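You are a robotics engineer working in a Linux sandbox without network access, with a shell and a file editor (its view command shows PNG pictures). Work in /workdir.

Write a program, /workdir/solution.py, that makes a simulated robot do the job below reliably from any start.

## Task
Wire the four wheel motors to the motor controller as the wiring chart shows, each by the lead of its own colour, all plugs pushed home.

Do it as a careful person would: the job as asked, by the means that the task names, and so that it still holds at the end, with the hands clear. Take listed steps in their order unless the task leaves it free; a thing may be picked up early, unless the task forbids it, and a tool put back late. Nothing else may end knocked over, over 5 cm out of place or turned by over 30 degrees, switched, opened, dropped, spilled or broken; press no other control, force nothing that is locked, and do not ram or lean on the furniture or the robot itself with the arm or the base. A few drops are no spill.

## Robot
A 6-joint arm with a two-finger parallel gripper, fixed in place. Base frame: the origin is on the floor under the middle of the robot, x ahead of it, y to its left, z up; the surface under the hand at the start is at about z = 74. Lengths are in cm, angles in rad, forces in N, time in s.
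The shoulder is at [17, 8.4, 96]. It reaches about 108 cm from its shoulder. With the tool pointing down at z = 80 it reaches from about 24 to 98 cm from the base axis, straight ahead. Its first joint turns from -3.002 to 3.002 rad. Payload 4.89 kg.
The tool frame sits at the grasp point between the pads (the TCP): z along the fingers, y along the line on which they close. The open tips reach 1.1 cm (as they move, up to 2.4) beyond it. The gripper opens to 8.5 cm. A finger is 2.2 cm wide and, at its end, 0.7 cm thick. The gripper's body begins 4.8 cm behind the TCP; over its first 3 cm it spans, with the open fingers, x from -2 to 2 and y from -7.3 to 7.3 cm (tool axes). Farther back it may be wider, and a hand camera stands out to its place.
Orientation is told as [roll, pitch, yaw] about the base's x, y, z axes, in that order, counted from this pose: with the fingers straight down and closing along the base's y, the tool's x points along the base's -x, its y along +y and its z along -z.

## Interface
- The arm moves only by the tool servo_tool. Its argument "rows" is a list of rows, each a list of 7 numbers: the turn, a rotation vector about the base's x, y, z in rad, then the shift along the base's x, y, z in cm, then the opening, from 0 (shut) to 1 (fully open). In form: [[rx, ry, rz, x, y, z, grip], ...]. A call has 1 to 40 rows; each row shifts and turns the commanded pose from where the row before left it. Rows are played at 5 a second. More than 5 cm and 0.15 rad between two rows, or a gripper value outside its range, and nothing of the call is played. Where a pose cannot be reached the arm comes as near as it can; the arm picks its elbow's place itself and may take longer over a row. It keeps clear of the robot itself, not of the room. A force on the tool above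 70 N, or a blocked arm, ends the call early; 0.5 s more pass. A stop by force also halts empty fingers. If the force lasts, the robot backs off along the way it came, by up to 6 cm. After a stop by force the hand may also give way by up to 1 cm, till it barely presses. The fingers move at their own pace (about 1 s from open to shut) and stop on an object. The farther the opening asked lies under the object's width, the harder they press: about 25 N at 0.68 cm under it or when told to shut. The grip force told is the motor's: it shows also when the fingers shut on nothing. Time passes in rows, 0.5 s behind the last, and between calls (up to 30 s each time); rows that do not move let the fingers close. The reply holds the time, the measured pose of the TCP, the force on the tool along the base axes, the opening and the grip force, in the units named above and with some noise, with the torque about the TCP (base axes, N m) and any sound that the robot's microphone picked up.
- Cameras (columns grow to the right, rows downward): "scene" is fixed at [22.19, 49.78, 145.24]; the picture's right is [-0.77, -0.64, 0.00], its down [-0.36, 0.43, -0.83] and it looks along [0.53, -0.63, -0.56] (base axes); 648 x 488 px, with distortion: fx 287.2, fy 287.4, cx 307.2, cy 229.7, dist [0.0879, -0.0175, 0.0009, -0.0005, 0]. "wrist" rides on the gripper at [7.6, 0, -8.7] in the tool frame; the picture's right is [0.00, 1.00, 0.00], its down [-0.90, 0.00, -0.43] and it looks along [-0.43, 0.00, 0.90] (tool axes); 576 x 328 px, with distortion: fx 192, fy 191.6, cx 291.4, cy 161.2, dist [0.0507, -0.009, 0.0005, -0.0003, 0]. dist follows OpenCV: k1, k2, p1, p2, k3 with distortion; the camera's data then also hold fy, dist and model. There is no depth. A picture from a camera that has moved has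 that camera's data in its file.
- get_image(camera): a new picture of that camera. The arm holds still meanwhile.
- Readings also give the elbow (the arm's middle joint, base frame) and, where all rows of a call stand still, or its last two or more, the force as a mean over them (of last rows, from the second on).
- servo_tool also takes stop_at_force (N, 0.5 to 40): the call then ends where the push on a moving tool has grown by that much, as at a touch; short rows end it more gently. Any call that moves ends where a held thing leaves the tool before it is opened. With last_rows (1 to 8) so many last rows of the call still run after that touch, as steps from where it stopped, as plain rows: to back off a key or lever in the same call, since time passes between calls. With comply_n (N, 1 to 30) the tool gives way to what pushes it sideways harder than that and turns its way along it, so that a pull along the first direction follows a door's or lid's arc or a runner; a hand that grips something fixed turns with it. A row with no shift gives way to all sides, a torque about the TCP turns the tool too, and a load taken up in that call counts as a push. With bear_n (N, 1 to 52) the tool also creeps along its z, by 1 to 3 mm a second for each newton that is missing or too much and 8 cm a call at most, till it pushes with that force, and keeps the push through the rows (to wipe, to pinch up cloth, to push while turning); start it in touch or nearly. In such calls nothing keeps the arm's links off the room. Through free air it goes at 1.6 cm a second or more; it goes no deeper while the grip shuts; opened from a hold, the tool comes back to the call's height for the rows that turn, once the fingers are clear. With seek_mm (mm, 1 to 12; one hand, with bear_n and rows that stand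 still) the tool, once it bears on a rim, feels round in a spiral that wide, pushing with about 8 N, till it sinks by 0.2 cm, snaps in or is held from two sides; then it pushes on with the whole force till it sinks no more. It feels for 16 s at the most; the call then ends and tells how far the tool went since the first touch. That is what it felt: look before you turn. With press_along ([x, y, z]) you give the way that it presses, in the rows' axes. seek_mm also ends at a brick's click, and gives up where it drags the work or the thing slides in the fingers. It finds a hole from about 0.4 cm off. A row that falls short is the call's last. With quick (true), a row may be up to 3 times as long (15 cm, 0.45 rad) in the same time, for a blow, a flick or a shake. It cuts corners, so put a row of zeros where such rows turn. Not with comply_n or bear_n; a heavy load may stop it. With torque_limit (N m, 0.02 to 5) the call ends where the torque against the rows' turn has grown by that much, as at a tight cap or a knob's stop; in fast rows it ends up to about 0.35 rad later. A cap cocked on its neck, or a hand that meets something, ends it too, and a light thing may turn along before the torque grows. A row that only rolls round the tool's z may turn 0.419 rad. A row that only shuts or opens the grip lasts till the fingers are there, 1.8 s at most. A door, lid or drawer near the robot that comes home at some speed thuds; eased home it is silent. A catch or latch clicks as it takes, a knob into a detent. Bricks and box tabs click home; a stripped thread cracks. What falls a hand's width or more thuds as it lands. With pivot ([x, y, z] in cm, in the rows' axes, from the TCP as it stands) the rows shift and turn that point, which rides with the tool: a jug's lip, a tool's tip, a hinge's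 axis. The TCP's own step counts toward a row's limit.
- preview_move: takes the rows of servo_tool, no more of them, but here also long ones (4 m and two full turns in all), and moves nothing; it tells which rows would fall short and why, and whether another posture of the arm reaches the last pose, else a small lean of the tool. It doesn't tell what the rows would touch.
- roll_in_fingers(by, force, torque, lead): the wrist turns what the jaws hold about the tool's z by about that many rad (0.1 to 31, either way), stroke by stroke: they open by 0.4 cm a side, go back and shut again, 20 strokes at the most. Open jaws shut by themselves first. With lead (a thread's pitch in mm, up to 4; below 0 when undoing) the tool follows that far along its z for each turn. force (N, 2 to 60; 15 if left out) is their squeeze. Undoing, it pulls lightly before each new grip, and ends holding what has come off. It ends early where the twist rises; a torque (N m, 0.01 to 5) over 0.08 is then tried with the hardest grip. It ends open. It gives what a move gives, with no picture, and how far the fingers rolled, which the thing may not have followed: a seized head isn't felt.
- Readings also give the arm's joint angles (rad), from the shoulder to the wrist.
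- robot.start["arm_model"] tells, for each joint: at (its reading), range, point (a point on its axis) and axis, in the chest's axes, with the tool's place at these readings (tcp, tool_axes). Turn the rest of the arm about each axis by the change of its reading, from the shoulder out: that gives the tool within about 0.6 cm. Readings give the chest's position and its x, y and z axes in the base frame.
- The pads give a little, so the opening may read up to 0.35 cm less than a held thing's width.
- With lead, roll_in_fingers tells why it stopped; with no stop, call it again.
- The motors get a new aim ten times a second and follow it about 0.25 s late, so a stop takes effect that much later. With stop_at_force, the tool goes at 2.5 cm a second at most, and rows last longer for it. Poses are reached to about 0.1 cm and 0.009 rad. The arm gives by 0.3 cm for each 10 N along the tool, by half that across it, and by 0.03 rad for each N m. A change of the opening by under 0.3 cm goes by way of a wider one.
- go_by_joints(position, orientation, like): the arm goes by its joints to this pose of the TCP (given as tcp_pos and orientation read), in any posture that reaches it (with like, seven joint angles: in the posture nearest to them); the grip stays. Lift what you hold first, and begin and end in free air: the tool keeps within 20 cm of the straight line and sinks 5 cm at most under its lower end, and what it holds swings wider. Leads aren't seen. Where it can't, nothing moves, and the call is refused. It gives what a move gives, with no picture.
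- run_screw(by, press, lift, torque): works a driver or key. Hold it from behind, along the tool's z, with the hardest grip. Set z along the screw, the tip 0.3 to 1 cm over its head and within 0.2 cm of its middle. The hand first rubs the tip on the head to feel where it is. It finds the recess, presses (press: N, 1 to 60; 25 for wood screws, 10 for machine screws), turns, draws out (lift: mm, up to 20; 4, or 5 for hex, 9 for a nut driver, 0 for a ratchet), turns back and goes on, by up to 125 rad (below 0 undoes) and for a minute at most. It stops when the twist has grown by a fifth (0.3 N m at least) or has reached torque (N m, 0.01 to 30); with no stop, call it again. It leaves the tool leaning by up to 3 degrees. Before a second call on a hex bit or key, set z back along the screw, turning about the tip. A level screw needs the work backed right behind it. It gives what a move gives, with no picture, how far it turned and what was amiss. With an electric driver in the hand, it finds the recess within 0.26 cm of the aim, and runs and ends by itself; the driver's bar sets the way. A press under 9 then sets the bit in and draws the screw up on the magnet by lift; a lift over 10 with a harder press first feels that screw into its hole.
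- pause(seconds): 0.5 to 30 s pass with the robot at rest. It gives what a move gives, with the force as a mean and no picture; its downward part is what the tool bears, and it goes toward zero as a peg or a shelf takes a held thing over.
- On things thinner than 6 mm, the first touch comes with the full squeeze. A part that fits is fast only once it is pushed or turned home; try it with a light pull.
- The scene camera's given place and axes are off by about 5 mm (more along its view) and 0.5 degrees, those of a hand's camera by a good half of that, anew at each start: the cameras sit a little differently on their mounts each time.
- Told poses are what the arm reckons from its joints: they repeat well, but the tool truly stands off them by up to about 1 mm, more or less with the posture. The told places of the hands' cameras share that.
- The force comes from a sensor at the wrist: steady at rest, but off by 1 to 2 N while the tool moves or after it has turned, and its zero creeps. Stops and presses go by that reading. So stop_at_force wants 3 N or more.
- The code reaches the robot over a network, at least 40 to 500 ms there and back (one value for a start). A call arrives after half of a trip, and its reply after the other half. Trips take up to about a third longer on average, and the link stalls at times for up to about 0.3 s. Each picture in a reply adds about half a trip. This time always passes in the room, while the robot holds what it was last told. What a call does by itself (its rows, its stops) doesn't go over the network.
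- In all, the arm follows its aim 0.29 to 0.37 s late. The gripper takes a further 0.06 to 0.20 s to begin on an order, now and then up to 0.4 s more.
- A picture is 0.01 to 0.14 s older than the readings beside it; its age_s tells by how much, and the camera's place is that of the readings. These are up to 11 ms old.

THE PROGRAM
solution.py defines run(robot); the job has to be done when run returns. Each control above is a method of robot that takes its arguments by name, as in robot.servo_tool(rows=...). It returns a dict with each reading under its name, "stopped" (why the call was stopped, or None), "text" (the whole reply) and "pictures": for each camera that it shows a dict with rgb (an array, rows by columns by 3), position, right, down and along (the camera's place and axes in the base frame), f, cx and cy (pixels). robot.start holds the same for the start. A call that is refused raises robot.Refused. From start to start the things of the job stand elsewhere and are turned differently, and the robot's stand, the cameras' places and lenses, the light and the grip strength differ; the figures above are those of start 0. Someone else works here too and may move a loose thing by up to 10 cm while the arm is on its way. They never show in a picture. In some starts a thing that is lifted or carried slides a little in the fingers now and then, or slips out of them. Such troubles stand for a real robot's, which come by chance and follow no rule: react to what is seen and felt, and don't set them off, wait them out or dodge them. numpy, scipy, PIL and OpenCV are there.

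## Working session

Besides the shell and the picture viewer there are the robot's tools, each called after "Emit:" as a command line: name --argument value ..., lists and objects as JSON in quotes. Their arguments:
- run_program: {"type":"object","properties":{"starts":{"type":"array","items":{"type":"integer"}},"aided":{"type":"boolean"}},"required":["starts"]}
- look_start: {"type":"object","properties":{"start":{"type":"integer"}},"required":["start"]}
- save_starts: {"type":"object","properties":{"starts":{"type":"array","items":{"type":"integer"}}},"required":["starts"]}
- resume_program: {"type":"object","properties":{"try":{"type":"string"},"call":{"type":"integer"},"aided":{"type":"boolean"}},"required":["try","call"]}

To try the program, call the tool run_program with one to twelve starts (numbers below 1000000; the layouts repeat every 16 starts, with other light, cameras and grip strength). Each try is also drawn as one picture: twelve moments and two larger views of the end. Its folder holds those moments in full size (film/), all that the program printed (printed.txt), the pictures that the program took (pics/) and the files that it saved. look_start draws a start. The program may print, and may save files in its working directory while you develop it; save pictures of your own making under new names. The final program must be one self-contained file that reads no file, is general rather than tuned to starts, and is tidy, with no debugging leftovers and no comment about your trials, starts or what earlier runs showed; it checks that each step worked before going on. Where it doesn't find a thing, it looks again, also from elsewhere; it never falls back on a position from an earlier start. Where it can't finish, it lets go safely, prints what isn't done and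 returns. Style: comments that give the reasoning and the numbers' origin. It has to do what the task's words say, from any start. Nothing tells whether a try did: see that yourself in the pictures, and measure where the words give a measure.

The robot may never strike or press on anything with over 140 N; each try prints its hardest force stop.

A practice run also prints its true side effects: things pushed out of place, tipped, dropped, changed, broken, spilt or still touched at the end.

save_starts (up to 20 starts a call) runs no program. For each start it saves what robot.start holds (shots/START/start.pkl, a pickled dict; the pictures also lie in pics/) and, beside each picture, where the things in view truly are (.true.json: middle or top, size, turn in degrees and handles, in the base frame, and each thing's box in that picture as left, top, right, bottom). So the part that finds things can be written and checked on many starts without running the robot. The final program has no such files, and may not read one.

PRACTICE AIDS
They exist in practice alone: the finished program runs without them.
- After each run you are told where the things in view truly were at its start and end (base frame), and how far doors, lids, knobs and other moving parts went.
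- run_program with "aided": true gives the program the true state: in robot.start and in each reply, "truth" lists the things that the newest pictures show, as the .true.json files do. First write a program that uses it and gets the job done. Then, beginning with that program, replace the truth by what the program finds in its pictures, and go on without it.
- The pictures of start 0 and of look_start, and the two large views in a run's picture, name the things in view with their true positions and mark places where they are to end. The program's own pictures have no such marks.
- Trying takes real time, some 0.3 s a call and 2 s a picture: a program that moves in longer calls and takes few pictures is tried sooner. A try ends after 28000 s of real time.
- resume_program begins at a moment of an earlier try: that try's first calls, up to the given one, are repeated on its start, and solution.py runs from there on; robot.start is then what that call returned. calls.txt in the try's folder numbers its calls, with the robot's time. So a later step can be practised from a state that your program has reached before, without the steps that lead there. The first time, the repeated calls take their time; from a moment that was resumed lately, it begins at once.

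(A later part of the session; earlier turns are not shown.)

```bash
cd /workdir; cat src/p5_job.py
```

```text
# ---------------------------------------------------------------- choosing a grip

HOVER = 12.0                # finger tips this high over the bench pass over the whole rig
SWEEP = 1.8                 # and this high, over a plug on the bench
LEAD_TOP = CAP_HEIGHT + 1   # no plugged lead arches higher
CARRY_HEIGHT = 9.0          # a carried plug passes over the plugged leads
STANDOFF = 6.0              # from here on the way to a socket is straight and level
NOSE = BARREL_HALF + PIN_LENGTH
SEEN_HOME = 0.13            # a plug that is home may seem to stand out by up to 0.1
NARROW = 2.6                # this opening clears a barrel and passes between plugged neighbours
LEAN = 0.15                 # keeps the knuckles off the controller and the pin in sight

# Camera places (depth, left) over the bench. They look into the gaps of the rig past the fingers,
# and they are staggered, so that they also tell how high a lead hangs.
USUAL_VIEWS = [(-25, -39), (-19, -13), (-19, 13), (-25, 39)]
FURTHER_VIEWS = [(-14, -50), (-12, -25), (-30, 0), (-12, 25), (-14, 50)]
FAR_VIEW = 32.0             # from this height a cord still covers two pixels
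NEAR_VIEW = 22.5            # the lowest from which the open fingers clear the rig


def hand_body(place, axes, opening):
    """Points that outline the gripper, its camera and the wrist at this pose."""
    # Along the tool's z: half the width, and how far the outside stands beyond the pad's face.
    stations = [-24, -12, -10, -7.8, -6, -3, -1.9, -1.3, 0, 1.5, TIP_REACH]
    widths = [6.5, 6.5, 3.8, 3.8, 2, 2, 1.4, 1.4, 1.1, 1.1, FINGER_HALF_WIDTH]
    backs = [5.4, 5.4, 5.4, 5.4, 5.2, 3.7, 3.2, 1.45, 1.15, 1.15, FINGER_THICKNESS]
    z = np.union1d(stations, np.arange(-12, 2))[:, None, None]
    x = np.interp(z, stations, widths) * np.linspace(-1, 1, 3)[:, None]
    y = (np.interp(z, stations, backs) + opening / 2) * np.linspace(-1, 1, 11)
    gripper = np.stack(np.broadcast_arrays(x, y, z), -1).reshape(-1, 3)
    camera = np.mgrid[5.5:10.5:3j, -5.5:5.5:7j, -12:-7.3:2j].reshape(3, -1).T
    return place + np.vstack([gripper, camera]) @ axes.T


class Grip:
    """A way to pinch something at `spot`, with the tips' lowest corner `floor` over the bench."""

    def __init__(self, spot, heading, lean, opening, floor, cost=0.0, entry=np.zeros(3)):
        self.spot, self.opening, self.cost, self.entry = spot, opening, cost, entry
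        self.axes = tool_axes(heading, lean)
        tips = at_height(spot, floor + FINGER_HALF_WIDTH * abs(np.sin(lean)))
        self.place = tips - TIP_REACH * self.axes[:, 2]

    def way_in(self):
        """Down beside the spot by `entry`, across (which pushes a hanging lead aside), and down."""
        hover, over = (self.place - distance * self.axes[:, 2] for distance in (HOVER, SWEEP))
        across = [over + self.entry, over] if self.entry.any() else [over]
        return [hover + self.entry, *across, self.place]

    def fits(self, rig):
        return all(rig.clearance(hand_body(place, self.axes, self.opening)) > 0.5
                   for place in self.way_in()[1:])


def cover(taken, foot, heading, half_length, opening, low, high):
    """The share of the fingers' ground round `foot` that has other leads so high above it."""
    ground = plane_grid(foot, ahead(heading), leftward(heading),
                        half_length, opening / 2 + FINGER_THICKNESS + 0.1, 0.2)
    return taken(ground + np.arange(low, high, 0.25)[:, None, None, None] * UP).any(0).mean()


def entries(taken, foot, heading, opening):
    """Offsets at which the fingers may come down to `foot`, each with a cost for hanging leads."""
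    def cost(entry):
        hanging = cover(taken, foot + entry, heading, 1.9, opening, SWEEP + 0.4, LEAD_TOP)
        return 0.08 * np.linalg.norm(entry) + 20 * hanging

    straight = cost(np.zeros(3)), np.zeros(3)
    if straight[0] < 0.15:
        return [straight]
    sides = [length * ahead(heading + k * np.pi / 4) for length in (2, 3.5) for k in range(8)]
    return [straight] + sorted(((cost(side), side) for side in sides), key=lambda pair: pair[0])[:3]


def cheapest(hand, grips):
    """The cheapest of these grips that the arm reaches; or None."""
    for grip in sorted(grips, key=lambda grip: grip.cost)[:25]:
        if hand.can_reach(*((place, grip.axes) for place in grip.way_in())):
            return grip
    return None


def barrel_grips(rig, plug, taken):
    """Grips on the barrel that leave its front free; a cost over 1 means a lead is in the way."""
    # The pads end some 0.6 cm behind the barrel's face, so they never meet the socket's face.
    spot, grips = plug.along(-0.3), []
    tilt, floor = np.clip(np.arcsin(plug.axis[2]), -0.5, 0.4), max(spot[2] - BENCH - 0.85, 0.13)
    foot = at_height(spot, plug.rise())
    for opening in (3.2, 2.3):
        # The tips may stand on a cord that lies flat, but not on one that lies over the plug.
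        crowding = (min(2 * cover(taken, foot, plug.heading, 1.9, opening, CORD_RADIUS, 1.1), 0.6)
                    + 20 * cover(taken, foot, plug.heading, 1.4, opening, 1.2, SWEEP + 0.4))
        grips += [Grip(spot, plug.heading, lean + tilt, opening, floor,
                       0.05 * (3.2 - opening) + crowding + hanging + dislike, entry)
                  for hanging, entry in entries(taken, foot, plug.heading, opening)
                  for lean, dislike in ((LEAN, 0), (0.03, 0.15), (0.33, 0.25))]
    return [grip for grip in grips if grip.fits(rig)]


def cord_grips(rig, cord, taken):
    """Grips on the cord; the nearer to the plug, the better the plug follows."""
    grips, opening = [], 1.7
    for index, spot in enumerate(cord[1:-1], 1):
        line = heading_of(cord[index - 1] - cord[index + 1])
        # The tips go down to the bench, or well under a cord that is in the air.
        floor = max(spot[2] - BENCH - 1.5, 0.08)
        crowding = 15 * cover(taken, at_height(spot, floor), line, 1.4, opening, 0.12, LEAD_TOP)
        grips += [Grip(spot, heading, lean, opening, floor,
                       0.1 * index + crowding + dislike + 0.2 * abs(wrap(heading - rig.heading)))
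                  for heading in (line, line + np.pi)
                  for lean, dislike in ((0.03, 0), (0.25, 0.15))]
    return [grip for grip in grips if grip.fits(rig)]


def draw_cost(rig, plug, spot, shift, taken):
    """How much speaks against shifting this spot of the plug's cord so."""
    # Held near the plug, the stiff cord takes it along; from 10 cm on it only pulls it after.
    reach, way = apart(spot, plug.centre), spot + shift - plug.centre
    stiff = np.clip((10 - reach) / 5, 0, 1)
    pull = unit(way) * max(np.linalg.norm(way) - reach, 0)
    goal = at_height(plug.centre + stiff * shift + (1 - stiff) * pull, 0)
    crowding = (4 * cover(taken, goal, plug.heading, 3.0, 5.0, CORD_RADIUS, 1.1)
                + 12 * cover(taken, goal, plug.heading, 3.0, 5.0, 1.2, LEAD_TOP))
    # The fingers should not sweep through a hanging lead on their way either.
    crowding += 15 * sum(cover(taken, spot + share * shift, plug.heading, 2.0, 2.5, 1.6, LEAD_TOP)
                         for share in (0.4, 0.7, 1))
    # The shortest lead has 24 cm to spare between its plug and the boot of its seated end.
    anchors = [mate.along(-4) for mate in rig.plugged.values() if mate.colour == plug.colour]
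    taut = sum(max(apart(spot + shift, anchor) - max(apart(spot, anchor), 24 - reach), 0)
               for anchor in anchors)
    depth = rig.local(goal)[0]
    astray = max(depth + 5.5, 5.5 - BENCH_FRONT - depth, 0)     # near the rig or the bench's edge
    pushing = unit(shift) @ unit(plug.centre - spot)            # a pushed cord buckles
    return 0.1 * np.linalg.norm(shift) + pushing + crowding + 0.3 * taut + astray


def likely_course(plug, mate):
    """Points along a lead with its plugs there: a bow that leaves both straight backward."""
    share = np.linspace(0, 1, 30)[:, None]
    return ((1 - share) ** 3 * plug.centre + 3 * share * (1 - share) ** 2 * plug.along(-20)
            + 3 * share ** 2 * (1 - share) * mate.along(-20) + share ** 3 * mate.centre)


# ---------------------------------------------------------------- the job

class Job:
    """Takes one plug after another to its socket, looking over the bench anew before each."""

    def __init__(self, hand, rig, chart):
        self.hand, self.rig = hand, rig
        self.colours = {name: colour for colour, port in chart.items() for name in (colour, port)}
        self.failures = dict.fromkeys(self.colours, 0)
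        self.tolerance = dict.fromkeys(self.colours, 1.0)   # the dearest grip worth trying
        self.snapped = set()    # sockets whose plug was heard to snap in
        self.home_gaps = {}     # socket -> what `gap` read when its plug was surely home
        self.held = None        # the plug in the fingers, in the tool's frame
        self.false_spots = []   # where a plug seemed to lie but a close look found none

    def open_sockets(self, colour=None):
        return [name for name, own in self.colours.items()
                if name not in self.rig.plugged and colour in (None, own)]

    def undone(self):
        """The sockets not known to have their plug home, in words."""
        names = [name for name in self.colours if name not in self.home_gaps]
        return [f"{name} motor" if name in PAINTS else f"port {name + 1}" for name in names]

    def seated(self, name):
        """Where this socket's plug is when it is home."""
        inward = self.rig.inward
        return Plug(self.colours[name], self.rig.sockets[name] - BARREL_HALF * inward, inward)

    # ---- looking

    def look_down(self, depth, left, height):
        """A picture of the bench with the camera there, or as near as the arm can get it."""
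        axes = tool_axes(self.rig.heading, 0.1)
        depth = min(depth, -9.0)    # keeps the wrist in front of the chart
        for share in np.linspace(1, 0, 9):
            camera = self.rig.point(-9 + share * (depth + 9), share * left, height)
            place = camera - axes @ CAMERA_IN_TOOL
            if self.hand.can_reach((place, axes)):
                break
        return self.hand.look_from(place, axes)

    def overview(self):
        """The loose plugs by colour, and the pictures of the bench that they were found in."""
        def doubts(plug):
            return sum(apart(plug.centre, spot) < 2 for spot in self.false_spots)

        self.hand.opening = FULL_OPENING
        wanted = {colour: len(self.open_sockets(colour)) for colour in PAINTS}
        pictures = []
        for views in (USUAL_VIEWS, FURTHER_VIEWS):
            order = -1 if self.rig.local(self.hand.place)[1] > 0 else 1
            pictures += [self.look_down(depth, left, FAR_VIEW) for depth, left in views[::order]]
            loose = {colour: sorted(loose_plugs(pictures, self.rig, colour), key=doubts)[:count]
                     for colour, count in wanted.items() if count}
            sure = [plug for plugs in loose.values() for plug in plugs if not doubts(plug)]
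            if len(sure) == sum(wanted.values()):
                break
        return loose, pictures

    def close_look(self, plug):
        """The plug as two near pictures show it (None if it is gone), and those pictures."""
        depth, left, _ = self.rig.local(plug.centre)
        pictures = [self.look_down(depth - 13, left - 6, NEAR_VIEW),
                    self.look_down(depth - 5, left + 6, NEAR_VIEW)]
        for found in loose_plugs(pictures, self.rig, plug.colour):
            if apart(found.centre, plug.centre) < 1.5:
                found, _ = fit_plug(pictures, self.rig, found, (0.5, 0.5, 0.5, 0.3, 0.1))
                # Unless it clearly rests on something, the bench tells its height better.
                if found.rise() < 0.2:
                    centre = at_height(found.centre, BARREL_RADIUS)
                    flat = Plug(found.colour, centre, ahead(found.heading))
                    found, _ = fit_plug(pictures, self.rig, flat, (0.5, 0.5, 0, 0.3, 0))
                return found, pictures
        self.false_spots.append(plug.centre)
        return None, pictures

    def gap(self, name):
        """How far the plug stands out of this socket, seen from above; infinite if none shows."""
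        home = self.seated(name)
        for side in (0, 5, -5):
            picture = self.look_down(-9, self.rig.local(home.centre)[1] + side, NEAR_VIEW)
            plug, overlap = fit_plug([picture], self.rig, home, (0.5, 0.05, 0.03, 0.03, 0.02))
            if overlap > 0.5:
                return (home.centre - plug.centre) @ home.axis
        return np.inf

    def turn_cost(self, plug, name, mate, others, pictures):
        """How much speaks against taking this plug next, given its mate and other leads' plugs."""
        rig, socket = self.rig, self.rig.sockets[name]
        grips = barrel_grips(rig, plug, leads_at(pictures, plug))
        # A plug that the rig hems in is drawn out while few leads hang in the way yet;
        # one that has another lead on or beside it waits.
        cost = 30 * min([grip.cost for grip in grips] + [2 if grips else -2])
        # One that hangs on another lead is taken before that is stirred again.
        cost -= 10 * plug.rise()
        # A lead on which another plug rests would lift that with it.
        cost += 40 * any(rests_on(pictures, other, plug) for other in others)
        # Leads gather in front of the controller, so the work goes from there outward.
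        cost += 1.5 * apart(socket, rig.origin) + 0.4 * apart(plug.centre, rig.origin)
        if grips:
            # The lead should not come to hang over a plug that is still loose.
            course = likely_course(self.seated(name), mate)[:, :2]
            cost += 5 * sum(max(7 - apart(course, other.centre[:2]).min(), 0) for other in others)
            if mate in rig.plugged.values():
                # An arch that is closed across an empty port is in the way of that port's plug.
                ports = [rig.sockets[port] for port in self.open_sockets() if port not in PAINTS]
                cost += 20 * any((port - socket) @ (port - mate.centre) < 0 for port in ports)
            elif mate is not plug:
                # A lead follows well when its ends are drawn apart, but curls when they close in.
                cost += 2 * max(15 - (socket - mate.centre) @ unit(plug.centre - mate.centre), 0)
        # One mishap may be chance; after more, other plugs go first, which changes the scene.
        return cost + 10 * self.failures[name] ** 2

    def choices(self, loose, pictures):
        """Each loose plug with its socket and a cost; the cheapest is to be taken first."""
        rig, found = self.rig, []
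        for colour, plugs in loose.items():
            # Left plug to left socket, so that the lead is not twisted into a loop.
            names = rig.from_right(self.open_sockets(colour))
            plugs = sorted(plugs, key=lambda plug: plug.centre @ rig.left)
            if len(plugs) == 1:
                names.sort(key=lambda name: apart(rig.sockets[name], plugs[0].centre))
            mates = [mate for mate in rig.plugged.values() if mate.colour == colour] or plugs[::-1]
            others = [plug for group in loose.values() for plug in group if plug.colour != colour]
            found += [(self.turn_cost(plug, name, mate, others, pictures), plug, name)
                      for plug, mate, name in zip(plugs, mates, names)]
        return sorted(found, key=lambda choice: choice[0])

    # ---- handling

    def pinch(self, grip, least, most):
        """Go down and shut; True if the fingers then hold something of a width in this range."""
        hand = self.hand
        hand.opening = grip.opening
        hover, *between, _ = grip.way_in()
        if hand.move(hover, grip.axes) and all(hand.move(place, step=1.5, rest=3, stop_at_force=6)
                                               for place in between):
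            unloaded = hand.force()
            hand.move(grip.place, step=0.25, rest=2, stop_at_force=4)
            # A tip may have come down on a cord. The arm gives 0.03 cm a newton: take that back.
            load = (hand.force() - unloaded) @ UP
            if load > 1.5:
                hand.move(hand.place + (0.05 + 0.03 * load) * UP)
            if apart(hand.place, grip.place) < 0.45 and least < hand.grip(0) < most:
                return True
        self.let_go()
        return False

    def let_go(self):
        """Open a little and draw back along the fingers to above the rig."""
        hand = self.hand
        hand.grip(max(NARROW, hand.reading["opening"] + 0.5))
        self.held = None
        rise = max(BENCH + HOVER + TIP_REACH - hand.place[2], 0)
        if not hand.move(hand.place - rise * hand.axes[:, 2], step=2.0, rest=1):
            hand.move(at_height(hand.place, HOVER + TIP_REACH), step=2.0)

    def way_out(self, plug):
        """The shift that takes a plug straight out from beside or under the rig."""
        depth = self.rig.local(plug.along([-NOSE, NOSE]))[:, 0].max()
        return -max(depth + 2.0, 0) * self.rig.inward

    def draw_clear(self, plug, pictures, limit):
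        """Draw a crowded plug to a free spot by its cord; False if no grip within `limit` can."""
        hand, rig = self.hand, self.rig
        grip = cheapest(hand, cord_grips(rig, plug.cord, leads_at(pictures, plug, len(plug.cord))))
        if grip is None or grip.cost > limit:
            return False
        taken = leads_at(pictures, plug, round(apart(grip.spot, plug.centre)) + 9)
        shifts = sorted((length * way for length in (5, 7, 9.5, 12) for way in compass(12)),
                        key=lambda shift: draw_cost(rig, plug, grip.spot, shift, taken))
        # A cord in the air is lifted off the lead that it may rest on.
        lifted = grip.place + (3.0 if grip.spot[2] > BENCH + 1.2 else 0.7) * UP
        shift = next((shift for shift in shifts[:12]
                      if hand.can_reach((lifted, grip.axes), (lifted + shift, grip.axes))), None)
        if shift is None:
            return False
        if self.pinch(grip, 0.04, 1.0):
            if hand.move(lifted, step=0.5):
                hand.tow(lifted + shift)
            hand.move(at_height(hand.place, TIP_REACH + 0.45), step=0.3, stop_at_force=4)
            self.let_go()
        return True

    def in_hand(self):
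        """The held plug in the base frame."""
        place, axes = self.hand.measured()
        return Plug(self.held.colour, place + axes @ self.held.centre, axes @ self.held.axis)

    def hold(self, plug):
        """Note that the fingers hold this plug; the pads centre it and turn it their way."""
        place, axes = self.hand.measured()
        between_pads = axes * [1, 0, 1]
        self.held = Plug(plug.colour, (plug.centre - place) @ between_pads,
                         plug.axis @ between_pads)

    def holding(self):
        """Whether a barrel is in the fingers; the opening may read 0.35 cm less than its width."""
        return abs(self.hand.reading["opening"] - 2 * BARREL_RADIUS) < 0.4

    def pose_for(self, tip):
        """The pose that holds the plug level, square to the rig, with the end of its pin there."""
        axes = tool_axes(self.rig.heading, np.clip(np.arcsin(self.held.axis[2]), 0, 0.55))
        return tip - axes @ self.held.along(NOSE), axes

    def carry(self, name):
        """Lift the plug and bring it in front of its socket; a snagged lead stops the move."""
        hand, rig = self.hand, self.rig
        plug = self.in_hand()
        out = self.way_out(plug)
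        wait = rig.sockets[name] - STANDOFF * rig.inward
        way = [(hand.place + out + (BENCH + CARRY_HEIGHT - plug.centre[2]) * UP, hand.axes),
               self.pose_for(at_height(wait, CARRY_HEIGHT)), self.pose_for(wait)]
        if out.any():
            way = [(hand.place + shift, hand.axes) for shift in (0.8 * UP, out + 1.5 * UP)] + way
        return all(hand.tow(*pose) and self.holding() for pose in way)

    def check_hold(self, play):
        """See where the plug sits in the fingers now; False if it cannot be pushed in like this."""
        reckoned = self.in_hand()
        seen, overlap = fit_plug([self.hand.look()], self.rig, reckoned, play, held=True)
        # In the fingers' shade the picture may put the pin up to 0.45 cm off, so it counts only
        # beyond that; less is within what feeling for the hole makes good.
        slid = apart(seen.along(NOSE), reckoned.along(NOSE)) > 0.45
        if not self.holding() or overlap < (0.75 if slid else 0.4):
            return False
        if slid:
            self.hold(seen)
        # The barrel's face has to stand out of the pads, and the hand to lean away from the rig.
        free_front = -self.held.along(BARREL_HALF)[0] - FINGER_HALF_WIDTH
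        return 0.1 < free_front < 1.9 and -0.15 < self.held.axis[2] < 0.6

    def insert(self, name):
        """Push the held plug into its socket; True once the pin is in far enough to carry it."""
        hand, inward = self.hand, self.rig.inward
        play = (0, 0, 0.15, 0, 0.03)
        for search in (3, 6, 8):
            if not self.check_hold(play):
                return False
            mouth, axes = self.pose_for(self.rig.sockets[name])
            if not hand.move(mouth - 0.8 * inward, axes, step=0.5, stop_at_force=5):
                return False
            snaps = hand.heard.count("snap")
            hand.move(mouth + 1.2 * inward, step=0.12, stop_at_force=4)
            touch = (hand.place - mouth) @ inward
            # A socket grips its pin with about 8 N; twice that leaves room for friction.
            sunk = hand.press(inward, 15, search) if hand.heard.count("snap") == snaps else 0
            # Going on by more than the pin's length, the plug has keeled over in the fingers.
            caught = "sank" in str(hand.reading["stopped"]) and 0.2 < sunk < 1.1
            if self.holding() and (caught or hand.heard.count("snap") > snaps):
                hand.move(hand.place + 0.8 * inward, step=0.08, stop_at_force=10)
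                if hand.heard.count("snap") > snaps:
                    self.snapped.add(name)
                return True
            wait = mouth - STANDOFF * inward
            if not (self.holding() and hand.move(wait, axes, step=0.5, rest=2)):
                return False
            # The pin met the face, which tells where the plug sits lengthwise; what the next
            # picture shows beyond that is a slide up or down.
            self.hold(self.in_hand().changed(np.array([-touch, 0, 0, 0, 0])))
            play = (0, 0, 0.3, 0, 0.06)
        return False

    def lay_down(self):
        """Put a held plug back on the bench, clear of the rig, and let go."""
        hand = self.hand
        if self.held and self.holding():
            hand.move(hand.place + 2 * self.way_out(self.in_hand()), step=0.5, stop_at_force=6)
            drop = self.in_hand().centre[2] - BENCH - BARREL_RADIUS - 0.1
            hand.move(hand.place - drop * UP, step=0.4, stop_at_force=4)
        self.let_go()

    def press_home(self, name, gap):
        """Take a plug that stands out by `gap` anew and push; gives how far it went, or None."""
        hand = self.hand
        spot = self.seated(name).along(-gap - 0.5)
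        grip = Grip(spot, self.rig.heading, LEAN, NARROW, spot[2] - BENCH - 0.8)
        if not self.pinch(grip, 1.1, 1.8):
            return None
        snaps = hand.heard.count("snap")
        went = hand.press(self.rig.inward, 20, 1)
        if hand.heard.count("snap") > snaps:
            self.snapped.add(name)
        self.let_go()
        return went

    def secure(self, name, limit):
        """Push the plug on till it stands out by `limit` at most; strike it off if it is gone."""
        for _ in range(4):
            gap = self.gap(name)
            if gap <= limit:
                self.home_gaps.setdefault(name, min(gap, SEEN_HOME))
                return True
            self.home_gaps.pop(name, None)
            went = self.press_home(name, 0.2 if np.isinf(gap) else gap)
            # A plug that the fingers do not find counts only if it was both heard and seen.
            if went is None and (np.isinf(gap) or name not in self.snapped):
                del self.rig.plugged[name]
                self.snapped.discard(name)
                break
            # A plug that has snapped in and goes no farther is home, whatever a cord hides of it.
            firm = name in self.snapped and went is not None and went < 0.1
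            limit = np.inf if firm else SEEN_HOME
        return False

    def review(self):
        """Look at every plugged socket again; True if all were still home."""
        before = dict(self.home_gaps)
        for name in self.rig.from_right(self.rig.plugged):
            # From the same place as before, even 0.07 cm that a tug has drawn the plug out shows.
            self.secure(name, before.get(name, -np.inf) + 0.07)
        return self.home_gaps == before and before.keys() == self.rig.plugged.keys()

    def wire(self, plug, name, pictures):
        """One go at this plug, to get it home or to a better place; False if that went amiss."""
        hand, rig = self.hand, self.rig
        plug, near = self.close_look(plug)
        if plug is None:
            return False
        pictures = near + pictures
        plug.cord = trace_cord(pictures, plug)
        grip = cheapest(hand, barrel_grips(rig, plug, leads_at(pictures, plug)))
        # Neither way of dealing with a crowded plug goes on for ever: each draw makes a poorer
        # grip acceptable, and after two grips that missed none is. The next look tells the result.
        tolerance = self.tolerance[name]
        crowded = grip is None or grip.cost > tolerance
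        if crowded and self.draw_clear(plug, pictures, 3.5 + 2 * self.failures[name]):
            self.tolerance[name] = max(1.5 * tolerance, 1)
            return tolerance < 2
        if grip is None or not self.pinch(grip, 1.15, 1.7):
            self.tolerance[name] = min(tolerance, 1) - 0.6
            return False
        self.tolerance[name] = 1.0
        # While the plug still lies on the bench, a picture tells where it sits lengthwise.
        self.hold(plug)
        arrived = self.check_hold((0.5, 0, 0, 0, 0.02)) and self.carry(name)
        if arrived and self.insert(name):
            self.let_go()
        else:
            self.lay_down()
            # A plug that left the fingers at its socket may have stayed in it.
            if not arrived or self.gap(name) > PIN_LENGTH:
                return False
        rig.plugged[name] = self.seated(name)
        # Under a side load the pin may jam short of home; a fresh grip is free of that.
        return self.secure(name, -np.inf)

    def work(self):
        """Wire until a last look finds all eight plugs home."""
        goes = searches = 0
        for _ in range(5):
            while self.open_sockets():
                loose, pictures = self.overview()
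                choices = self.choices(loose, pictures)
                goes, searches = goes + 1, 0 if choices else searches + 1
                if searches == 2:
                    raise GiveUp("a plug is nowhere to be seen on the bench")
                if goes > 6 * len(self.colours):
                    raise GiveUp("six goes a plug were not enough")
                if choices:
                    _, plug, name = choices[0]
                    pops = self.hand.heard.count("pop")     # the sound of a plug leaving a socket
                    self.failures[name] += not self.wire(plug, name, pictures)
                    if self.hand.heard.count("pop") > pops:
                        self.review()
            if self.review():
                return
        raise GiveUp("not all plugs stay home")


def run(robot):
    """Do the job; however that ends, the hand is left empty and high above the bench."""
    hand, job = Hand(robot), None
    try:
        rig = survey(hand)
        job = Job(hand, rig, read_chart(hand, rig))
        job.work()
        print("All eight plugs are home.")
    except (GiveUp, robot.Refused) as reason:
        missing = ", ".join(job.undone()) if job else "all"
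        print(f"Not done: {reason}. Sockets whose plug is not home: {missing or 'none known'}.")
    if job:
        if hand.opening == 0:
            job.lay_down()
        hand.move(job.rig.point(-14, 0, 26), tool_axes(job.rig.heading, 0.1))
```

```bash
cd /workdir; cat src/p1_core.py src/p4_plugs.py
```

```text
"""Wire four wheel motors to the motor controller as the wiring chart shows.

The motors and the controller stand in one row (the "rig"), all eight sockets level and facing
the robot. With the wrist camera alone the program
  1. finds the rig, measures the sockets and, from the same pictures, the camera's own seat,
  2. reads the chart by matching its digits with those printed over the ports,
  3. takes plug after plug from above, pushes it home and checks it by feel, by ear and by eye
     (a plug that cannot be gripped where it lies is first drawn clear by its cord),
  4. looks over all eight sockets once more and leaves the hand high above the bench.
Lengths are in cm, angles in rad, forces in N; places are in the base frame unless said otherwise.
"""
import itertools

import cv2
import numpy as np
from scipy import ndimage
from scipy.optimize import least_squares
from scipy.spatial.transform import Rotation

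UP = np.array([0.0, 0.0, 1.0])

# From the robot's description.
BENCH = 74.0
FULL_OPENING = 8.5
TOOL_DOWN = np.diag([-1.0, 1.0, -1.0])
CAMERA_IN_TOOL = np.array([7.6, 0.0, -8.7])
TIP_REACH = 2.4             # finger tips beyond the TCP when nearly shut
FINGER_HALF_WIDTH = 1.1
FINGER_THICKNESS = 0.7

# Sizes of the parts, measured in close pictures.
BARREL_RADIUS = 0.75        # a plug is a black boot, a coloured barrel and a metal pin
BARREL_HALF = 1.4
PIN_LENGTH = 0.95
BOOT_LENGTH = 1.05
CORD_RADIUS = 0.2
CAP_RADIUS = 2.0            # a motor's coloured end cap, with the socket in its middle
CAP_HEIGHT = 6.0            # socket heights over the bench
PORT_HEIGHT = 5.5
PORT_PITCH = 4.5
BENCH_FRONT = 26.5          # the bench ends this far in front of the sockets

# Hue (degrees), the hue's tolerance and the saturation of each paint, after white balance.
PAINTS = {"red": (5, 20, 0.68), "yellow": (46, 18, 0.75),
          "green": (135, 35, 0.52), "blue": (218, 30, 0.68)}
CORD_SIGHT = 58.0           # farther off a cord covers little more than a pixel and blurs away
DARK = 20                   # under this grey level a pixel's colour drowns in the grain


class GiveUp(Exception):
    """The job cannot go on."""


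# ---------------------------------------------------------------- geometry

def unit(vector):
    return vector / np.linalg.norm(vector, axis=-1, keepdims=True)


def apart(one, other):
    return np.linalg.norm(one - other, axis=-1)


def ahead(heading):
    return np.array([np.cos(heading), np.sin(heading), 0.0])


def leftward(heading):
    return np.array([-np.sin(heading), np.cos(heading), 0.0])


def compass(count):
    """So many level directions, evenly spread."""
    return np.array([ahead(2 * np.pi * index / count) for index in range(count)])


def heading_of(vector):
    return float(np.arctan2(vector[1], vector[0]))


def wrap(angle):
    return (angle + np.pi) % (2 * np.pi) - np.pi


def at_height(point, height):
    """The point straight over or under `point`, so high over the bench."""
    return np.array([point[0], point[1], BENCH + height])


def tool_axes(heading, lean):
    """Fingers down, their tips leaning toward `heading`; the camera then rides behind them."""
    return Rotation.from_euler("yz", [-lean, heading]).as_matrix() @ TOOL_DOWN


def plane_grid(origin, right, down, half_width, half_height, pitch):
    """Points of a flat patch, laid out like the pixels of a picture."""
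    across = np.arange(-round(half_width / pitch), round(half_width / pitch) + 1) * pitch
    along = np.arange(-round(half_height / pitch), round(half_height / pitch) + 1) * pitch
    return origin + across[None, :, None] * right + along[:, None, None] * down


# ---------------------------------------------------------------- pictures

class Picture:
    """A white-balanced wrist picture and the camera that took it."""

    def __init__(self, data, seat):
        rgb = np.asarray(data["rgb"], np.float32)
        # Bench, wall and floor are grey, so their mean colour is the light's cast.
        grey = (rgb.min(2) > 0.7 * rgb.max(2)) & (rgb.max(2) > 60) & (rgb.max(2) < 250)
        cast = np.median(rgb[grey], axis=0) if grey.sum() > 500 else np.ones(3)
        self.rgb = rgb * (cast.mean() / cast).astype(np.float32)
        self.value = self.rgb.max(2)
        self.white = self.rgb.min(2)
        self.hue = cv2.cvtColor(self.rgb, cv2.COLOR_RGB2HSV)[..., 0]
        self.focal = np.array([data["f"], data.get("fy", data["f"])], float)
        self.centre = np.array([data["cx"], data["cy"]], float)
        self.dist = np.array(data.get("dist", np.zeros(5)), float)
        self.told_place = np.array(data["position"], float)
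        self.told_axes = Rotation.from_matrix(
            np.array([data["right"], data["down"], data["along"]], float)).as_matrix()
        # A tint is about 1 on its paint, lit or shaded, and 0 off it; the 8 damps dark grain.
        self.tint = {colour: self.chroma(colour) / (self.value + 8) / saturation
                     for colour, (_, _, saturation) in PAINTS.items()}
        # Bare is plain grey ground: no paint, and nothing dark that could hide it.
        unpainted = np.max(list(self.tint.values()), 0) < 0.17
        self.bare = (unpainted & (self.value > 60)).astype(np.float32)
        self.reseat(seat)

    def reseat(self, seat):
        """Apply the mounting error: a shift and a rotation vector in the camera's own axes."""
        self.place = self.told_place + seat[:3] @ self.told_axes
        self.axes = Rotation.from_rotvec(seat[3:]).as_matrix() @ self.told_axes

    def project(self, points):
        """Pixels of points; those behind or far beside the camera fall outside the picture."""
        local = (points - self.place) @ self.axes.T
        depth = np.maximum(local[..., 2], 1e-3)
        x, y = np.clip(local[..., 0] / depth, -1.8, 1.8), np.clip(local[..., 1] / depth, -1.2, 1.2)
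        k1, k2, p1, p2, k3 = self.dist
        r2 = x * x + y * y
        gain = 1 + r2 * (k1 + r2 * (k2 + r2 * k3))
        bent = np.stack([x * gain + 2 * p1 * x * y + p2 * (r2 + 2 * x * x),
                         y * gain + p1 * (r2 + 2 * y * y) + 2 * p2 * x * y], -1)
        return bent * self.focal + self.centre

    def rays(self, pixels):
        pixels = np.asarray(pixels, float)
        flat = ((pixels - self.centre) / self.focal).reshape(-1, 1, 2)
        flat = cv2.undistortPoints(flat, np.eye(3), self.dist).reshape(-1, 2)
        return unit(np.c_[flat, np.ones(len(flat))] @ self.axes).reshape(*pixels.shape[:-1], 3)

    def hit(self, pixels, point, normal=UP):
        """Where the pixels' rays meet the plane through `point`."""
        rays = self.rays(pixels)
        return self.place + rays * (((point - self.place) @ normal) / (rays @ normal))[..., None]

    def pixel_size(self, point):
        """The width that one pixel covers at this point."""
        return (point - self.place) @ self.axes[2] / self.focal[0]

    def chroma(self, colour):
        """How much of this paint each pixel holds, in grey levels."""
        hue, tolerance, _ = PAINTS[colour]
        off = np.abs((self.hue - hue + 180) % 360 - 180)
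        return (self.value - self.white) * np.clip(3 - 2.5 * off / tolerance, 0, 1)

    def sample(self, layer, points, outside=0.0):
        """The layer's values where the points show."""
        pixels = self.project(points)
        return ndimage.map_coordinates(layer, [pixels[..., 1], pixels[..., 0]], order=1,
                                       cval=outside)


def thick_spots(mask, window, least):
    """The middles of the mask's thick parts as (pixel, radius in pixels), the thickest first."""
    room = cv2.GaussianBlur(cv2.distanceTransform(mask, cv2.DIST_L2, 5), (0, 0), 1.0)
    peaks = np.argwhere((room == ndimage.maximum_filter(room, window)) & (room > least))
    return sorted(((peak[::-1], room[tuple(peak)]) for peak in peaks), key=lambda spot: -spot[1])


# ---------------------------------------------------------------- the arm

def tool_heading(axes):
    return heading_of(np.cross(axes[:, 1], UP))


def steps_between(start, end, step, turn):
    """Rows of (turn, shift), at most so long, from one pose (place, axes) to another."""
    # The last joint is at mid-range when the hand heads away from the base (less 0.3 rad for the
    # wrist's side offset), so the hand swings by the side that does not cross the opposite heading.
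    outward = heading_of(start[0] + end[0]) - 0.3
    swing = wrap(tool_heading(end[1]) - outward) - wrap(tool_heading(start[1]) - outward)
    whole = Rotation.from_matrix(end[1] @ start[1].T)
    tilt = (Rotation.from_rotvec(-swing * UP) * whole).as_rotvec()
    shift = end[0] - start[0]
    count = int(np.ceil(max(np.linalg.norm(shift) / step,
                            np.hypot(swing, np.linalg.norm(tilt)) / turn, 1)))
    turns = [Rotation.from_rotvec(swing * UP * k / count) * Rotation.from_rotvec(tilt * k / count)
             for k in range(count + 1)]
    return [np.r_[(after * before.inv()).as_rotvec(), shift / count]
            for before, after in zip(turns, turns[1:])]


class Hand:
    """Moves the tool to absolute poses and takes wrist pictures."""

    def __init__(self, robot):
        self.robot = robot
        self.reading = robot.start
        self.opening = min(FULL_OPENING, self.reading["opening"])
        self.seat = np.zeros(6)     # the camera's mounting error, see Picture.reseat
        self.heard = ""             # all sounds so far
        self.place, self.axes = self.measured()

    def measured(self):
        axes = Rotation.from_euler("xyz", self.reading["orientation"]).as_matrix() @ TOOL_DOWN
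        return np.array(self.reading["tcp_pos"], float), axes

    def force(self):
        return np.array(self.reading.get("mean force", self.reading["contact_force"]), float)

    def rows(self, steps):
        grip = float(np.clip(self.opening / FULL_OPENING, 0, 1))
        return [[*map(float, step), grip] for step in steps]

    def can_reach(self, *poses):
        """Whether the arm can go through these poses, one after the other."""
        way = [(self.place, self.axes), *poses]
        steps = [step for leg in zip(way, way[1:]) for step in steps_between(*leg, 50, 1.0)]
        return "would fall short" not in self.robot.preview_move(rows=self.rows(steps))["text"]

    def play(self, steps, **options):
        """Play rows of (turn, shift); False if they were stopped or fell short."""
        rows = self.rows(steps)
        for first in range(0, len(rows), 40):
            self.reading = self.robot.servo_tool(rows=rows[first:first + 40], **options)
            self.heard += str(self.reading.get("heard", ""))
            if self.reading["stopped"] or "out of reach" in self.reading["text"]:
                return False
        return True

    def move(self, place, axes=None, step=4.0, rest=0, **options):
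        """Go straight to a pose, `step` cm a row, and stand for `rest` rows; False if stopped."""
        axes = self.axes if axes is None else axes
        steps = steps_between((self.place, self.axes), (place, axes), step, 0.12)
        through = self.play(steps + [np.zeros(6)] * rest, **options)
        # Rows add to the commanded pose. That is the aim, unless the arm stands farther off than
        # its stated 0.1 cm and 0.009 rad; the measured pose is then the better guess.
        self.place, self.axes = self.measured()
        if through and apart(self.place, place) < 0.15:
            self.place = np.array(place, float)
        if through and Rotation.from_matrix(axes @ self.axes.T).magnitude() < 0.012:
            self.axes = axes
        return through

    def tow(self, place, axes=None):
        """Move with a lead in tow; if it snags, give it slack again and tell False."""
        start = self.place
        # 6 N is over the sensor's 2 N of drift and under the 8 N that a plug holds in its socket.
        if self.move(place, axes, step=1.5, stop_at_force=6):
            return True
        back = start - self.place
        self.move(self.place + back * 3 / max(np.linalg.norm(back), 3), step=1.0)
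        return False

    def grip(self, opening):
        """Set the opening (0: squeeze) and wait for the fingers; gives the opening reached."""
        self.opening = opening
        self.play([np.zeros(6)] * 3)
        return self.reading["opening"]

    def press(self, direction, force, search):
        """Push with this force, feeling `search` mm round for a hole; gives how far it sank."""
        self.play([np.zeros(6)] * 6, bear_n=force, seek_mm=search, press_along=direction.tolist())
        self.place, self.axes = self.measured()
        return direction @ self.reading.get("the tool went since the first touch", np.zeros(3))

    def look(self):
        return Picture(self.robot.get_image(camera="wrist")["pictures"]["wrist"], self.seat)

    def look_from(self, place, axes):
        """A picture from this pose, or from as near to it as the arm comes."""
        self.move(place, axes, rest=2)
        return self.look()

    def look_at(self, target, heading, dip, distance, lean):
        """A picture that sees `target` from so far, along `heading` and `dip` under the level."""
        axes = tool_axes(heading, lean)
        camera = target - distance * (np.cos(dip) * ahead(heading) - np.sin(dip) * UP)
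        return self.look_from(camera - axes @ CAMERA_IN_TOOL, axes)


# ---------------------------------------------------------------- seeing plugs and cords

class Plug:
    """A plug by the middle of its barrel and the direction of its pin."""

    def __init__(self, colour, centre, axis):
        self.colour, self.centre, self.axis = colour, centre, unit(axis)
        self.heading = heading_of(axis)
        self.side = leftward(self.heading)
        self.top = np.cross(self.axis, self.side)
        self.cord = None        # points along its cord, once that is traced

    def along(self, distance):
        return self.centre + np.multiply.outer(distance, self.axis)

    def around(self, distances, offsets):
        """A row of points for each of these distances along it, so far off to its side."""
        return self.along(distances)[:, None] + np.outer(offsets, self.side)

    def rise(self):
        """How much higher it is than if it lay on the bench."""
        return self.centre[2] - BENCH - BARREL_RADIUS

    def changed(self, change):
        """Shifted along its axis, side and top, then swung to the side and tipped up."""
        frame = np.array([self.axis, self.side, self.top])
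        shift, turn = change[:3] @ frame, change[3:] @ frame[1:]
        return Plug(self.colour, self.centre + shift, self.axis + turn)

    def outline(self, picture, start, end, radius, end_radius=None):
        """The polygon that a round piece of it, from `start` to `end` on its axis, covers."""
        angles = np.arange(20) * np.pi / 10
        ring = np.outer(np.cos(angles), self.side) + np.outer(np.sin(angles), self.top)
        corners = picture.project(np.vstack([self.along(start) + radius * ring,
                                             self.along(end) + (end_radius or radius) * ring]))
        return corners[cv2.convexHull(corners.astype(np.float32), returnPoints=False)[:, 0]]


def inside(polygon, pixels):
    """How deep the pixels lie in a convex polygon; negative outside it."""
    edges = np.roll(polygon, -1, 0) - polygon
    normals = np.c_[-edges[:, 1], edges[:, 0]] / (np.linalg.norm(edges, axis=1)[:, None] + 1e-9)
    return (pixels @ normals.T - (polygon * normals).sum(1)).min(-1)


def fill(mask, polygon, value):
    cv2.fillConvexPoly(mask, np.round(polygon * 16).astype(np.int32), value, shift=4)


def cap_outline(picture, rig, colour):
    """The patch of this colour's motor cap and of its mirror image in the glossy bracket."""
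    cap = Plug(colour, rig.sockets[colour], rig.inward)
    return cap.outline(picture, -0.1, 7.8, CAP_RADIUS + 0.2)


def fit_plug(pictures, rig, guess, play, held=False):
    """Fit the barrel's outline to the pictures; gives the plug and their overlap (0 to 1).

    `play` tells for each of the five changes of Plug.changed how far the guess may be off.
    """
    play = np.array(play, float)
    # The pads mirror a held barrel, so of that only the middle strip and the two ends are used.
    half_length = BARREL_HALF + (1.4 if held else 0.6)
    radius = 0.6 if held else BARREL_RADIUS + 0.5
    free = np.flatnonzero(play)

    def posed(amounts):
        change = np.zeros(5)
        change[free] = amounts * play[free]
        return guess.changed(change)

    def drawn(plug, picture, pixels):
        depth = inside(plug.outline(picture, -BARREL_HALF, BARREL_HALF, BARREL_RADIUS), pixels)
        if (picture.place - plug.along(-BARREL_HALF)) @ plug.axis < 0:
            boot = plug.outline(picture, -BARREL_HALF, -BARREL_HALF - BOOT_LENGTH, 0.39, 0.26)
            depth = np.minimum(depth, -inside(boot, pixels))
        return 0.5 + 0.5 * np.tanh(depth)

    def evidence(plug, picture):
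        """Pixels round the barrel, but for its cord, its motor and other leads, and their paint."""
        mask = np.zeros(picture.value.shape, np.uint8)
        fill(mask, plug.outline(picture, -half_length, half_length, radius), 1)
        fill(mask, plug.outline(picture, -BARREL_HALF - BOOT_LENGTH, -5.0, 0.3, 0.7), 0)
        fill(mask, cap_outline(picture, rig, plug.colour), 0)
        for other in PAINTS.keys() - {plug.colour}:
            mask[picture.tint[other] > 0.5] = 0
        rows, columns = np.nonzero(mask & (picture.value > DARK))
        paint = np.clip(2 * picture.tint[plug.colour][rows, columns] - 0.5, 0, 1)
        return picture, np.c_[columns, rows], paint

    def misfit(amounts):
        plug = posed(amounts)
        # Neighbouring pixels err alike, so each counts less than its own noise would allow.
        return np.concatenate([amounts] + [2 * (drawn(plug, picture, pixels) - paint)
                                           for picture, pixels, paint in seen])

    amounts = np.zeros(len(free))
    for _ in range(2):
        seen = [evidence(posed(amounts), picture) for picture in pictures]
        amounts = least_squares(misfit, amounts, max_nfev=20, ftol=1e-4).x
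    plug = posed(amounts)
    both = np.hstack([[drawn(plug, picture, pixels) > 0.5, paint > 0.5]
                      for picture, pixels, paint in seen])
    return plug, both.all(0).sum() / max(both.any(0).sum(), 1)


def tail_strength(picture, plug):
    """How clearly a dark boot and then a cord of its colour show behind the plug (0 to 2)."""
    boot = picture.sample(picture.value, plug.along(-BARREL_HALF - np.linspace(0.3, 0.95, 5)), 255)
    ground = picture.sample(picture.value, plug.around([-2.5], [-2, -1.5, 1.5, 2]))
    cord = plug.around(-np.linspace(3.0, 4.6, 6), np.linspace(-0.4, 0.4, 9))
    paint = picture.sample(picture.tint[plug.colour], cord).max(1)
    return np.clip(2 * paint, 0, 1).mean() + np.clip(1 - boot.min() / (ground.max() + 1), 0, 1)


def lies_alone(picture, plug, mask):
    """Whether the paint ends with the barrel and bench shows beside the cord: no beam, no cloth."""
    across = np.linspace(-0.8, 0.8, 9)
    beyond = [picture.sample(mask, plug.around(way * np.linspace(2.6, 4, 5), across), 0.7).mean()
              for way in (1, -1)]
    beside = [picture.sample(picture.bare, plug.around(-np.linspace(2, 6, 9), side + across)).mean()
              for side in (1.4, -1.4)]
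    return max(beyond) < 0.55 and min(beside) > 0.12


def locate(pixel, picture, pictures, colour):
    """Where on this pixel's ray a barrel is: on the bench, unless that shows bare from elsewhere.

    Then it may hang on another lead, at the height where the other pictures show its paint too.
    """
    heights = BENCH + np.arange(BARREL_RADIUS, 10, 0.2)
    ray = np.array([picture.hit(pixel, height * UP) for height in heights])
    rings = ray[:, None] + 0.4 * compass(8)
    bare = np.max([other.sample(other.bare, rings).mean(1) for other in pictures], 0)
    paint = sum((other.sample(other.tint[colour], rings) > 0.5).mean(1) for other in pictures)
    if bare[0] < 0.7:
        return ray[0]
    best = np.argmax(paint - 3 * bare)
    return ray[best] if paint[best] > 1.7 and bare[best] < 0.3 else None


def barrel_through(picture, rig, mask, colour, spot):
    """The level plug whose barrel covers this spot of the mask, and its overlap."""
    # The longest run of paint through the spot gives the barrel's line and middle.
    steps = np.linspace(-2.2, 2.2, 23)
    lines = [Plug(colour, spot, way) for way in compass(36)[:18]]
    runs = [picture.sample(mask, line.around(steps, [-0.45, 0, 0.45])).min(1) for line in lines]
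    best = int(np.argmax(np.sum(runs, 1)))
    centre = lines[best].along(np.average(steps, weights=runs[best] + 1e-6))
    # Boot and cord tell which end is the back.
    fits = [fit_plug([picture], rig, Plug(colour, centre, way * lines[best].axis), (1, 1, 0, 1, 0))
            for way in (1, -1)]
    return max(fits, key=lambda fit: tail_strength(picture, fit[0]))


def find_plugs(picture, pictures, rig, colour):
    """The loose plugs of this colour that show in one of the pictures, each with its overlap."""
    mask = (picture.tint[colour] > 0.5).astype(np.float32)
    fill(mask, cap_outline(picture, rig, colour), 0)
    for plug in rig.plugged.values():
        if plug.colour == colour:
            fill(mask, plug.outline(picture, -2.0, BARREL_HALF, BARREL_RADIUS + 0.2), 0)
    found = []
    for pixel, radius in thick_spots(mask.astype(np.uint8), 9, 1.6):
        spot = locate(pixel, picture, pictures, colour) if picture.rays(pixel)[2] < -0.4 else None
        if spot is None or any(apart(spot, plug.centre) < BARREL_HALF for plug, _ in found):
            continue
        depth, left, _ = rig.local(spot)
        on_bench = -BENCH_FRONT < depth < 16 and abs(left) < 60
        # What seems to lie behind the controller's glossy face is a mirror image.
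        mirrored = depth > 0 and abs(rig.local(picture.hit(pixel, rig.origin, rig.inward))[1]) < 10
        if mirrored or not on_bench or not 0.45 < radius * picture.pixel_size(spot) < 1.2:
            continue
        plug, overlap = barrel_through(picture, rig, mask, colour, spot)
        if plug.rise() > 0.1:
            plug, overlap = fit_plug(pictures, rig, plug, (0.5, 0.5, 0.5, 0.3, 0.3))
        if overlap > 0.6 and tail_strength(picture, plug) > 0.8 and lies_alone(picture, plug, mask):
            found.append((plug, overlap))
    return found


def loose_plugs(pictures, rig, colour):
    """The loose plugs of this colour, the surest (well fitted, seen from near) first."""
    found = [(overlap - 0.004 * apart(plug.centre, picture.place), plug) for picture in pictures
             for plug, overlap in find_plugs(picture, pictures, rig, colour)]
    plugs = []
    for _, plug in sorted(found, key=lambda entry: -entry[0]):
        # What only seems to be a plug leaves that spot bare when seen from elsewhere.
        spot = plug.along([-0.7, 0, 0.7])
        bare = any(picture.sample(picture.bare, spot).min() > 0.5 for picture in pictures)
        if not bare and all(apart(plug.centre, other.centre) > BARREL_HALF for other in plugs):
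            plug.cord = trace_cord(pictures, plug)
            plugs.append(plug)
    return plugs


def trace_cord(pictures, plug):
    """Points 1 cm apart along the first 24 cm of the plug's cord, as far as it shows.

    The cord may rise over other leads, so it is followed in space (beam search): each step keeps
    the courses that meet most paint and least bare bench in all views.
    """
    layers = [(picture, np.minimum(picture.tint[plug.colour], 0.8) - 0.4 * picture.bare)
              for picture in pictures if apart(picture.place, plug.centre) < CORD_SIGHT]
    bends = np.mgrid[-0.48:0.48:13j, -0.3:0.3:5j].reshape(2, -1).T      # to the side, and up
    courses = plug.along(np.array([[1, 0]]) - BARREL_HALF - BOOT_LENGTH)
    gains = np.zeros((1, 1))
    for _ in range(24):
        last, way = courses[:, -1:], courses[:, -1] - courses[:, -2]
        side = unit(np.cross(UP, way))
        ends = last + unit(way[:, None] + bends @ np.stack([side, np.cross(way, side)], 1))
        ends[..., 2] = np.maximum(ends[..., 2], BENCH + CORD_RADIUS)
        probes = np.array([ends, (last + ends) / 2])
        gain = sum(picture.sample(layer, probes).mean(0) for picture, layer in layers)
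        # Where the views leave it open, a cord runs straight and low.
        gain = gain - bends ** 2 @ [1, 3] - 0.03 * (ends[..., 2] - BENCH)
        order = np.argsort(-(gains.sum(1)[:, None] + gain), axis=None)
        course, bend = np.unravel_index(order[:30], gain.shape)
        courses = np.concatenate([courses[course], ends[course, bend, None]], 1)
        gains = np.c_[gains[course], gain[course, bend]]
    return courses[0, 1:np.argmax(np.cumsum(gains[0] - 0.25)) + 2]


def rests_on(pictures, plug, other):
    """Whether the plug, or the first 6 cm of its cord, lies across the other plug's cord."""
    tail = np.vstack([plug.along([1, 0, -1]), plug.cord[:7]])
    tail = ndimage.zoom(tail, (6, 1), order=1)
    crossing = tail[(apart(tail[:, None], other.cord[1:]) < 1.0).any(1)]
    # Where it is on top, the other's colour does not show.
    picture = min(pictures, key=lambda picture: apart(picture.place, plug.centre))
    return len(crossing) > 0 and picture.sample(picture.tint[other.colour], crossing).max() < 0.3


def leads_at(pictures, plug, length=12):
    """A test of points for any lead but this plug and so many cm of its cord.

    A point is taken only if it shows paint from two sides, and bench or this plug from none.
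    """
    layers = []
    for picture in pictures:
        if apart(picture.place, plug.centre) < CORD_SIGHT:
            own = np.zeros(picture.value.shape, np.uint8)
            fill(own, plug.outline(picture, -BARREL_HALF, BARREL_HALF, BARREL_RADIUS), 1)
            clear = np.maximum(picture.bare, own * (picture.tint[plug.colour] > 0.5))
            blurred = BARREL_HALF + 0.3
            fill(own, plug.outline(picture, -blurred, blurred, BARREL_RADIUS + 0.35), 1)
            for start, end in zip(plug.cord, plug.cord[1:length + 1]):
                fill(own, Plug(plug.colour, start, end - start).outline(picture, -0.3, 1.3, 0.6), 1)
            paint = np.max([picture.tint[colour] * (1 - own * (colour == plug.colour))
                            for colour in PAINTS], 0) > 0.25
            layers.append((picture, paint.astype(np.float32), clear))

    def taken(points):
        votes = np.zeros(points.shape[:-1])
        for picture, paint, clear in layers:
            votes += picture.sample(paint, points) > 0.3
            votes -= len(layers) * (picture.sample(clear, points) > 0.9)
        return votes >= np.clip(len(layers), 1, 2)

    return taken
```

Emit:
resume_program --try "016_start4003" --call 448 --aided true

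```text
start 4003: the program ran to its end; ended at 951 s after 101 calls; force stops 0; side effects: none; picture: runs/017_start4003/film.png
truly, at the start (base frame, cm): red motor lead middle [47.9, -15.4, 73.7]; red plug middle [65.9, -19.6, 74.7], turned -154.0 degrees; red plug middle [39.9, -32.0, 74.7], turned -154.0 degrees; yellow motor lead middle [62.7, -16.6, 74.3]; yellow plug middle [75.2, -18.1, 74.7], turned -146.0 degrees; yellow plug middle [59.5, -28.8, 74.7], turned -146.0 degrees; green motor lead middle [21.1, -52.4, 74.3]; green plug middle [14.2, -63.0, 74.7], turned -164.0 degrees; green plug middle [32.5, -57.9, 74.7], turned -164.0 degrees; blue motor lead middle [15.1, -50.1, 74.0]; blue plug middle [19.8, -68.1, 74.7], turned -114.0 degrees; blue plug middle [31.7, -41.7, 74.7], turned -114.0 degrees
truly, at the end (base frame, cm): red motor lead middle [52.4, -30.8, 76.4]; red plug middle [71.3, -26.1, 80.1], turned -135.0 degrees; red plug middle [47.8, -49.6, 79.5], turned -135.0 degrees; yellow motor lead middle [51.7, -32.9, 78.1]; yellow plug middle [62.1, -35.3, 80.0], turned -135.0 degrees; yellow plug middle [54.1, -43.2, 79.5], turned -134.0 degrees; green motor lead middle [38.2, -47.9, 78.4]; green plug middle [36.7, -60.7, 80.0], turned -135.0 degrees; green plug middle [51.0, -46.4, 79.5], turned -135.0 degrees; blue motor lead middle [27.5, -53.1, 76.7]; blue plug middle [27.5, -69.9, 80.0], turned -135.0 degrees; blue plug middle [44.6, -52.8, 79.6], turned -135.0 degrees
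All eight plugs are home.
cpu 6 mem 182 pics 24 draw_clear+@6
```

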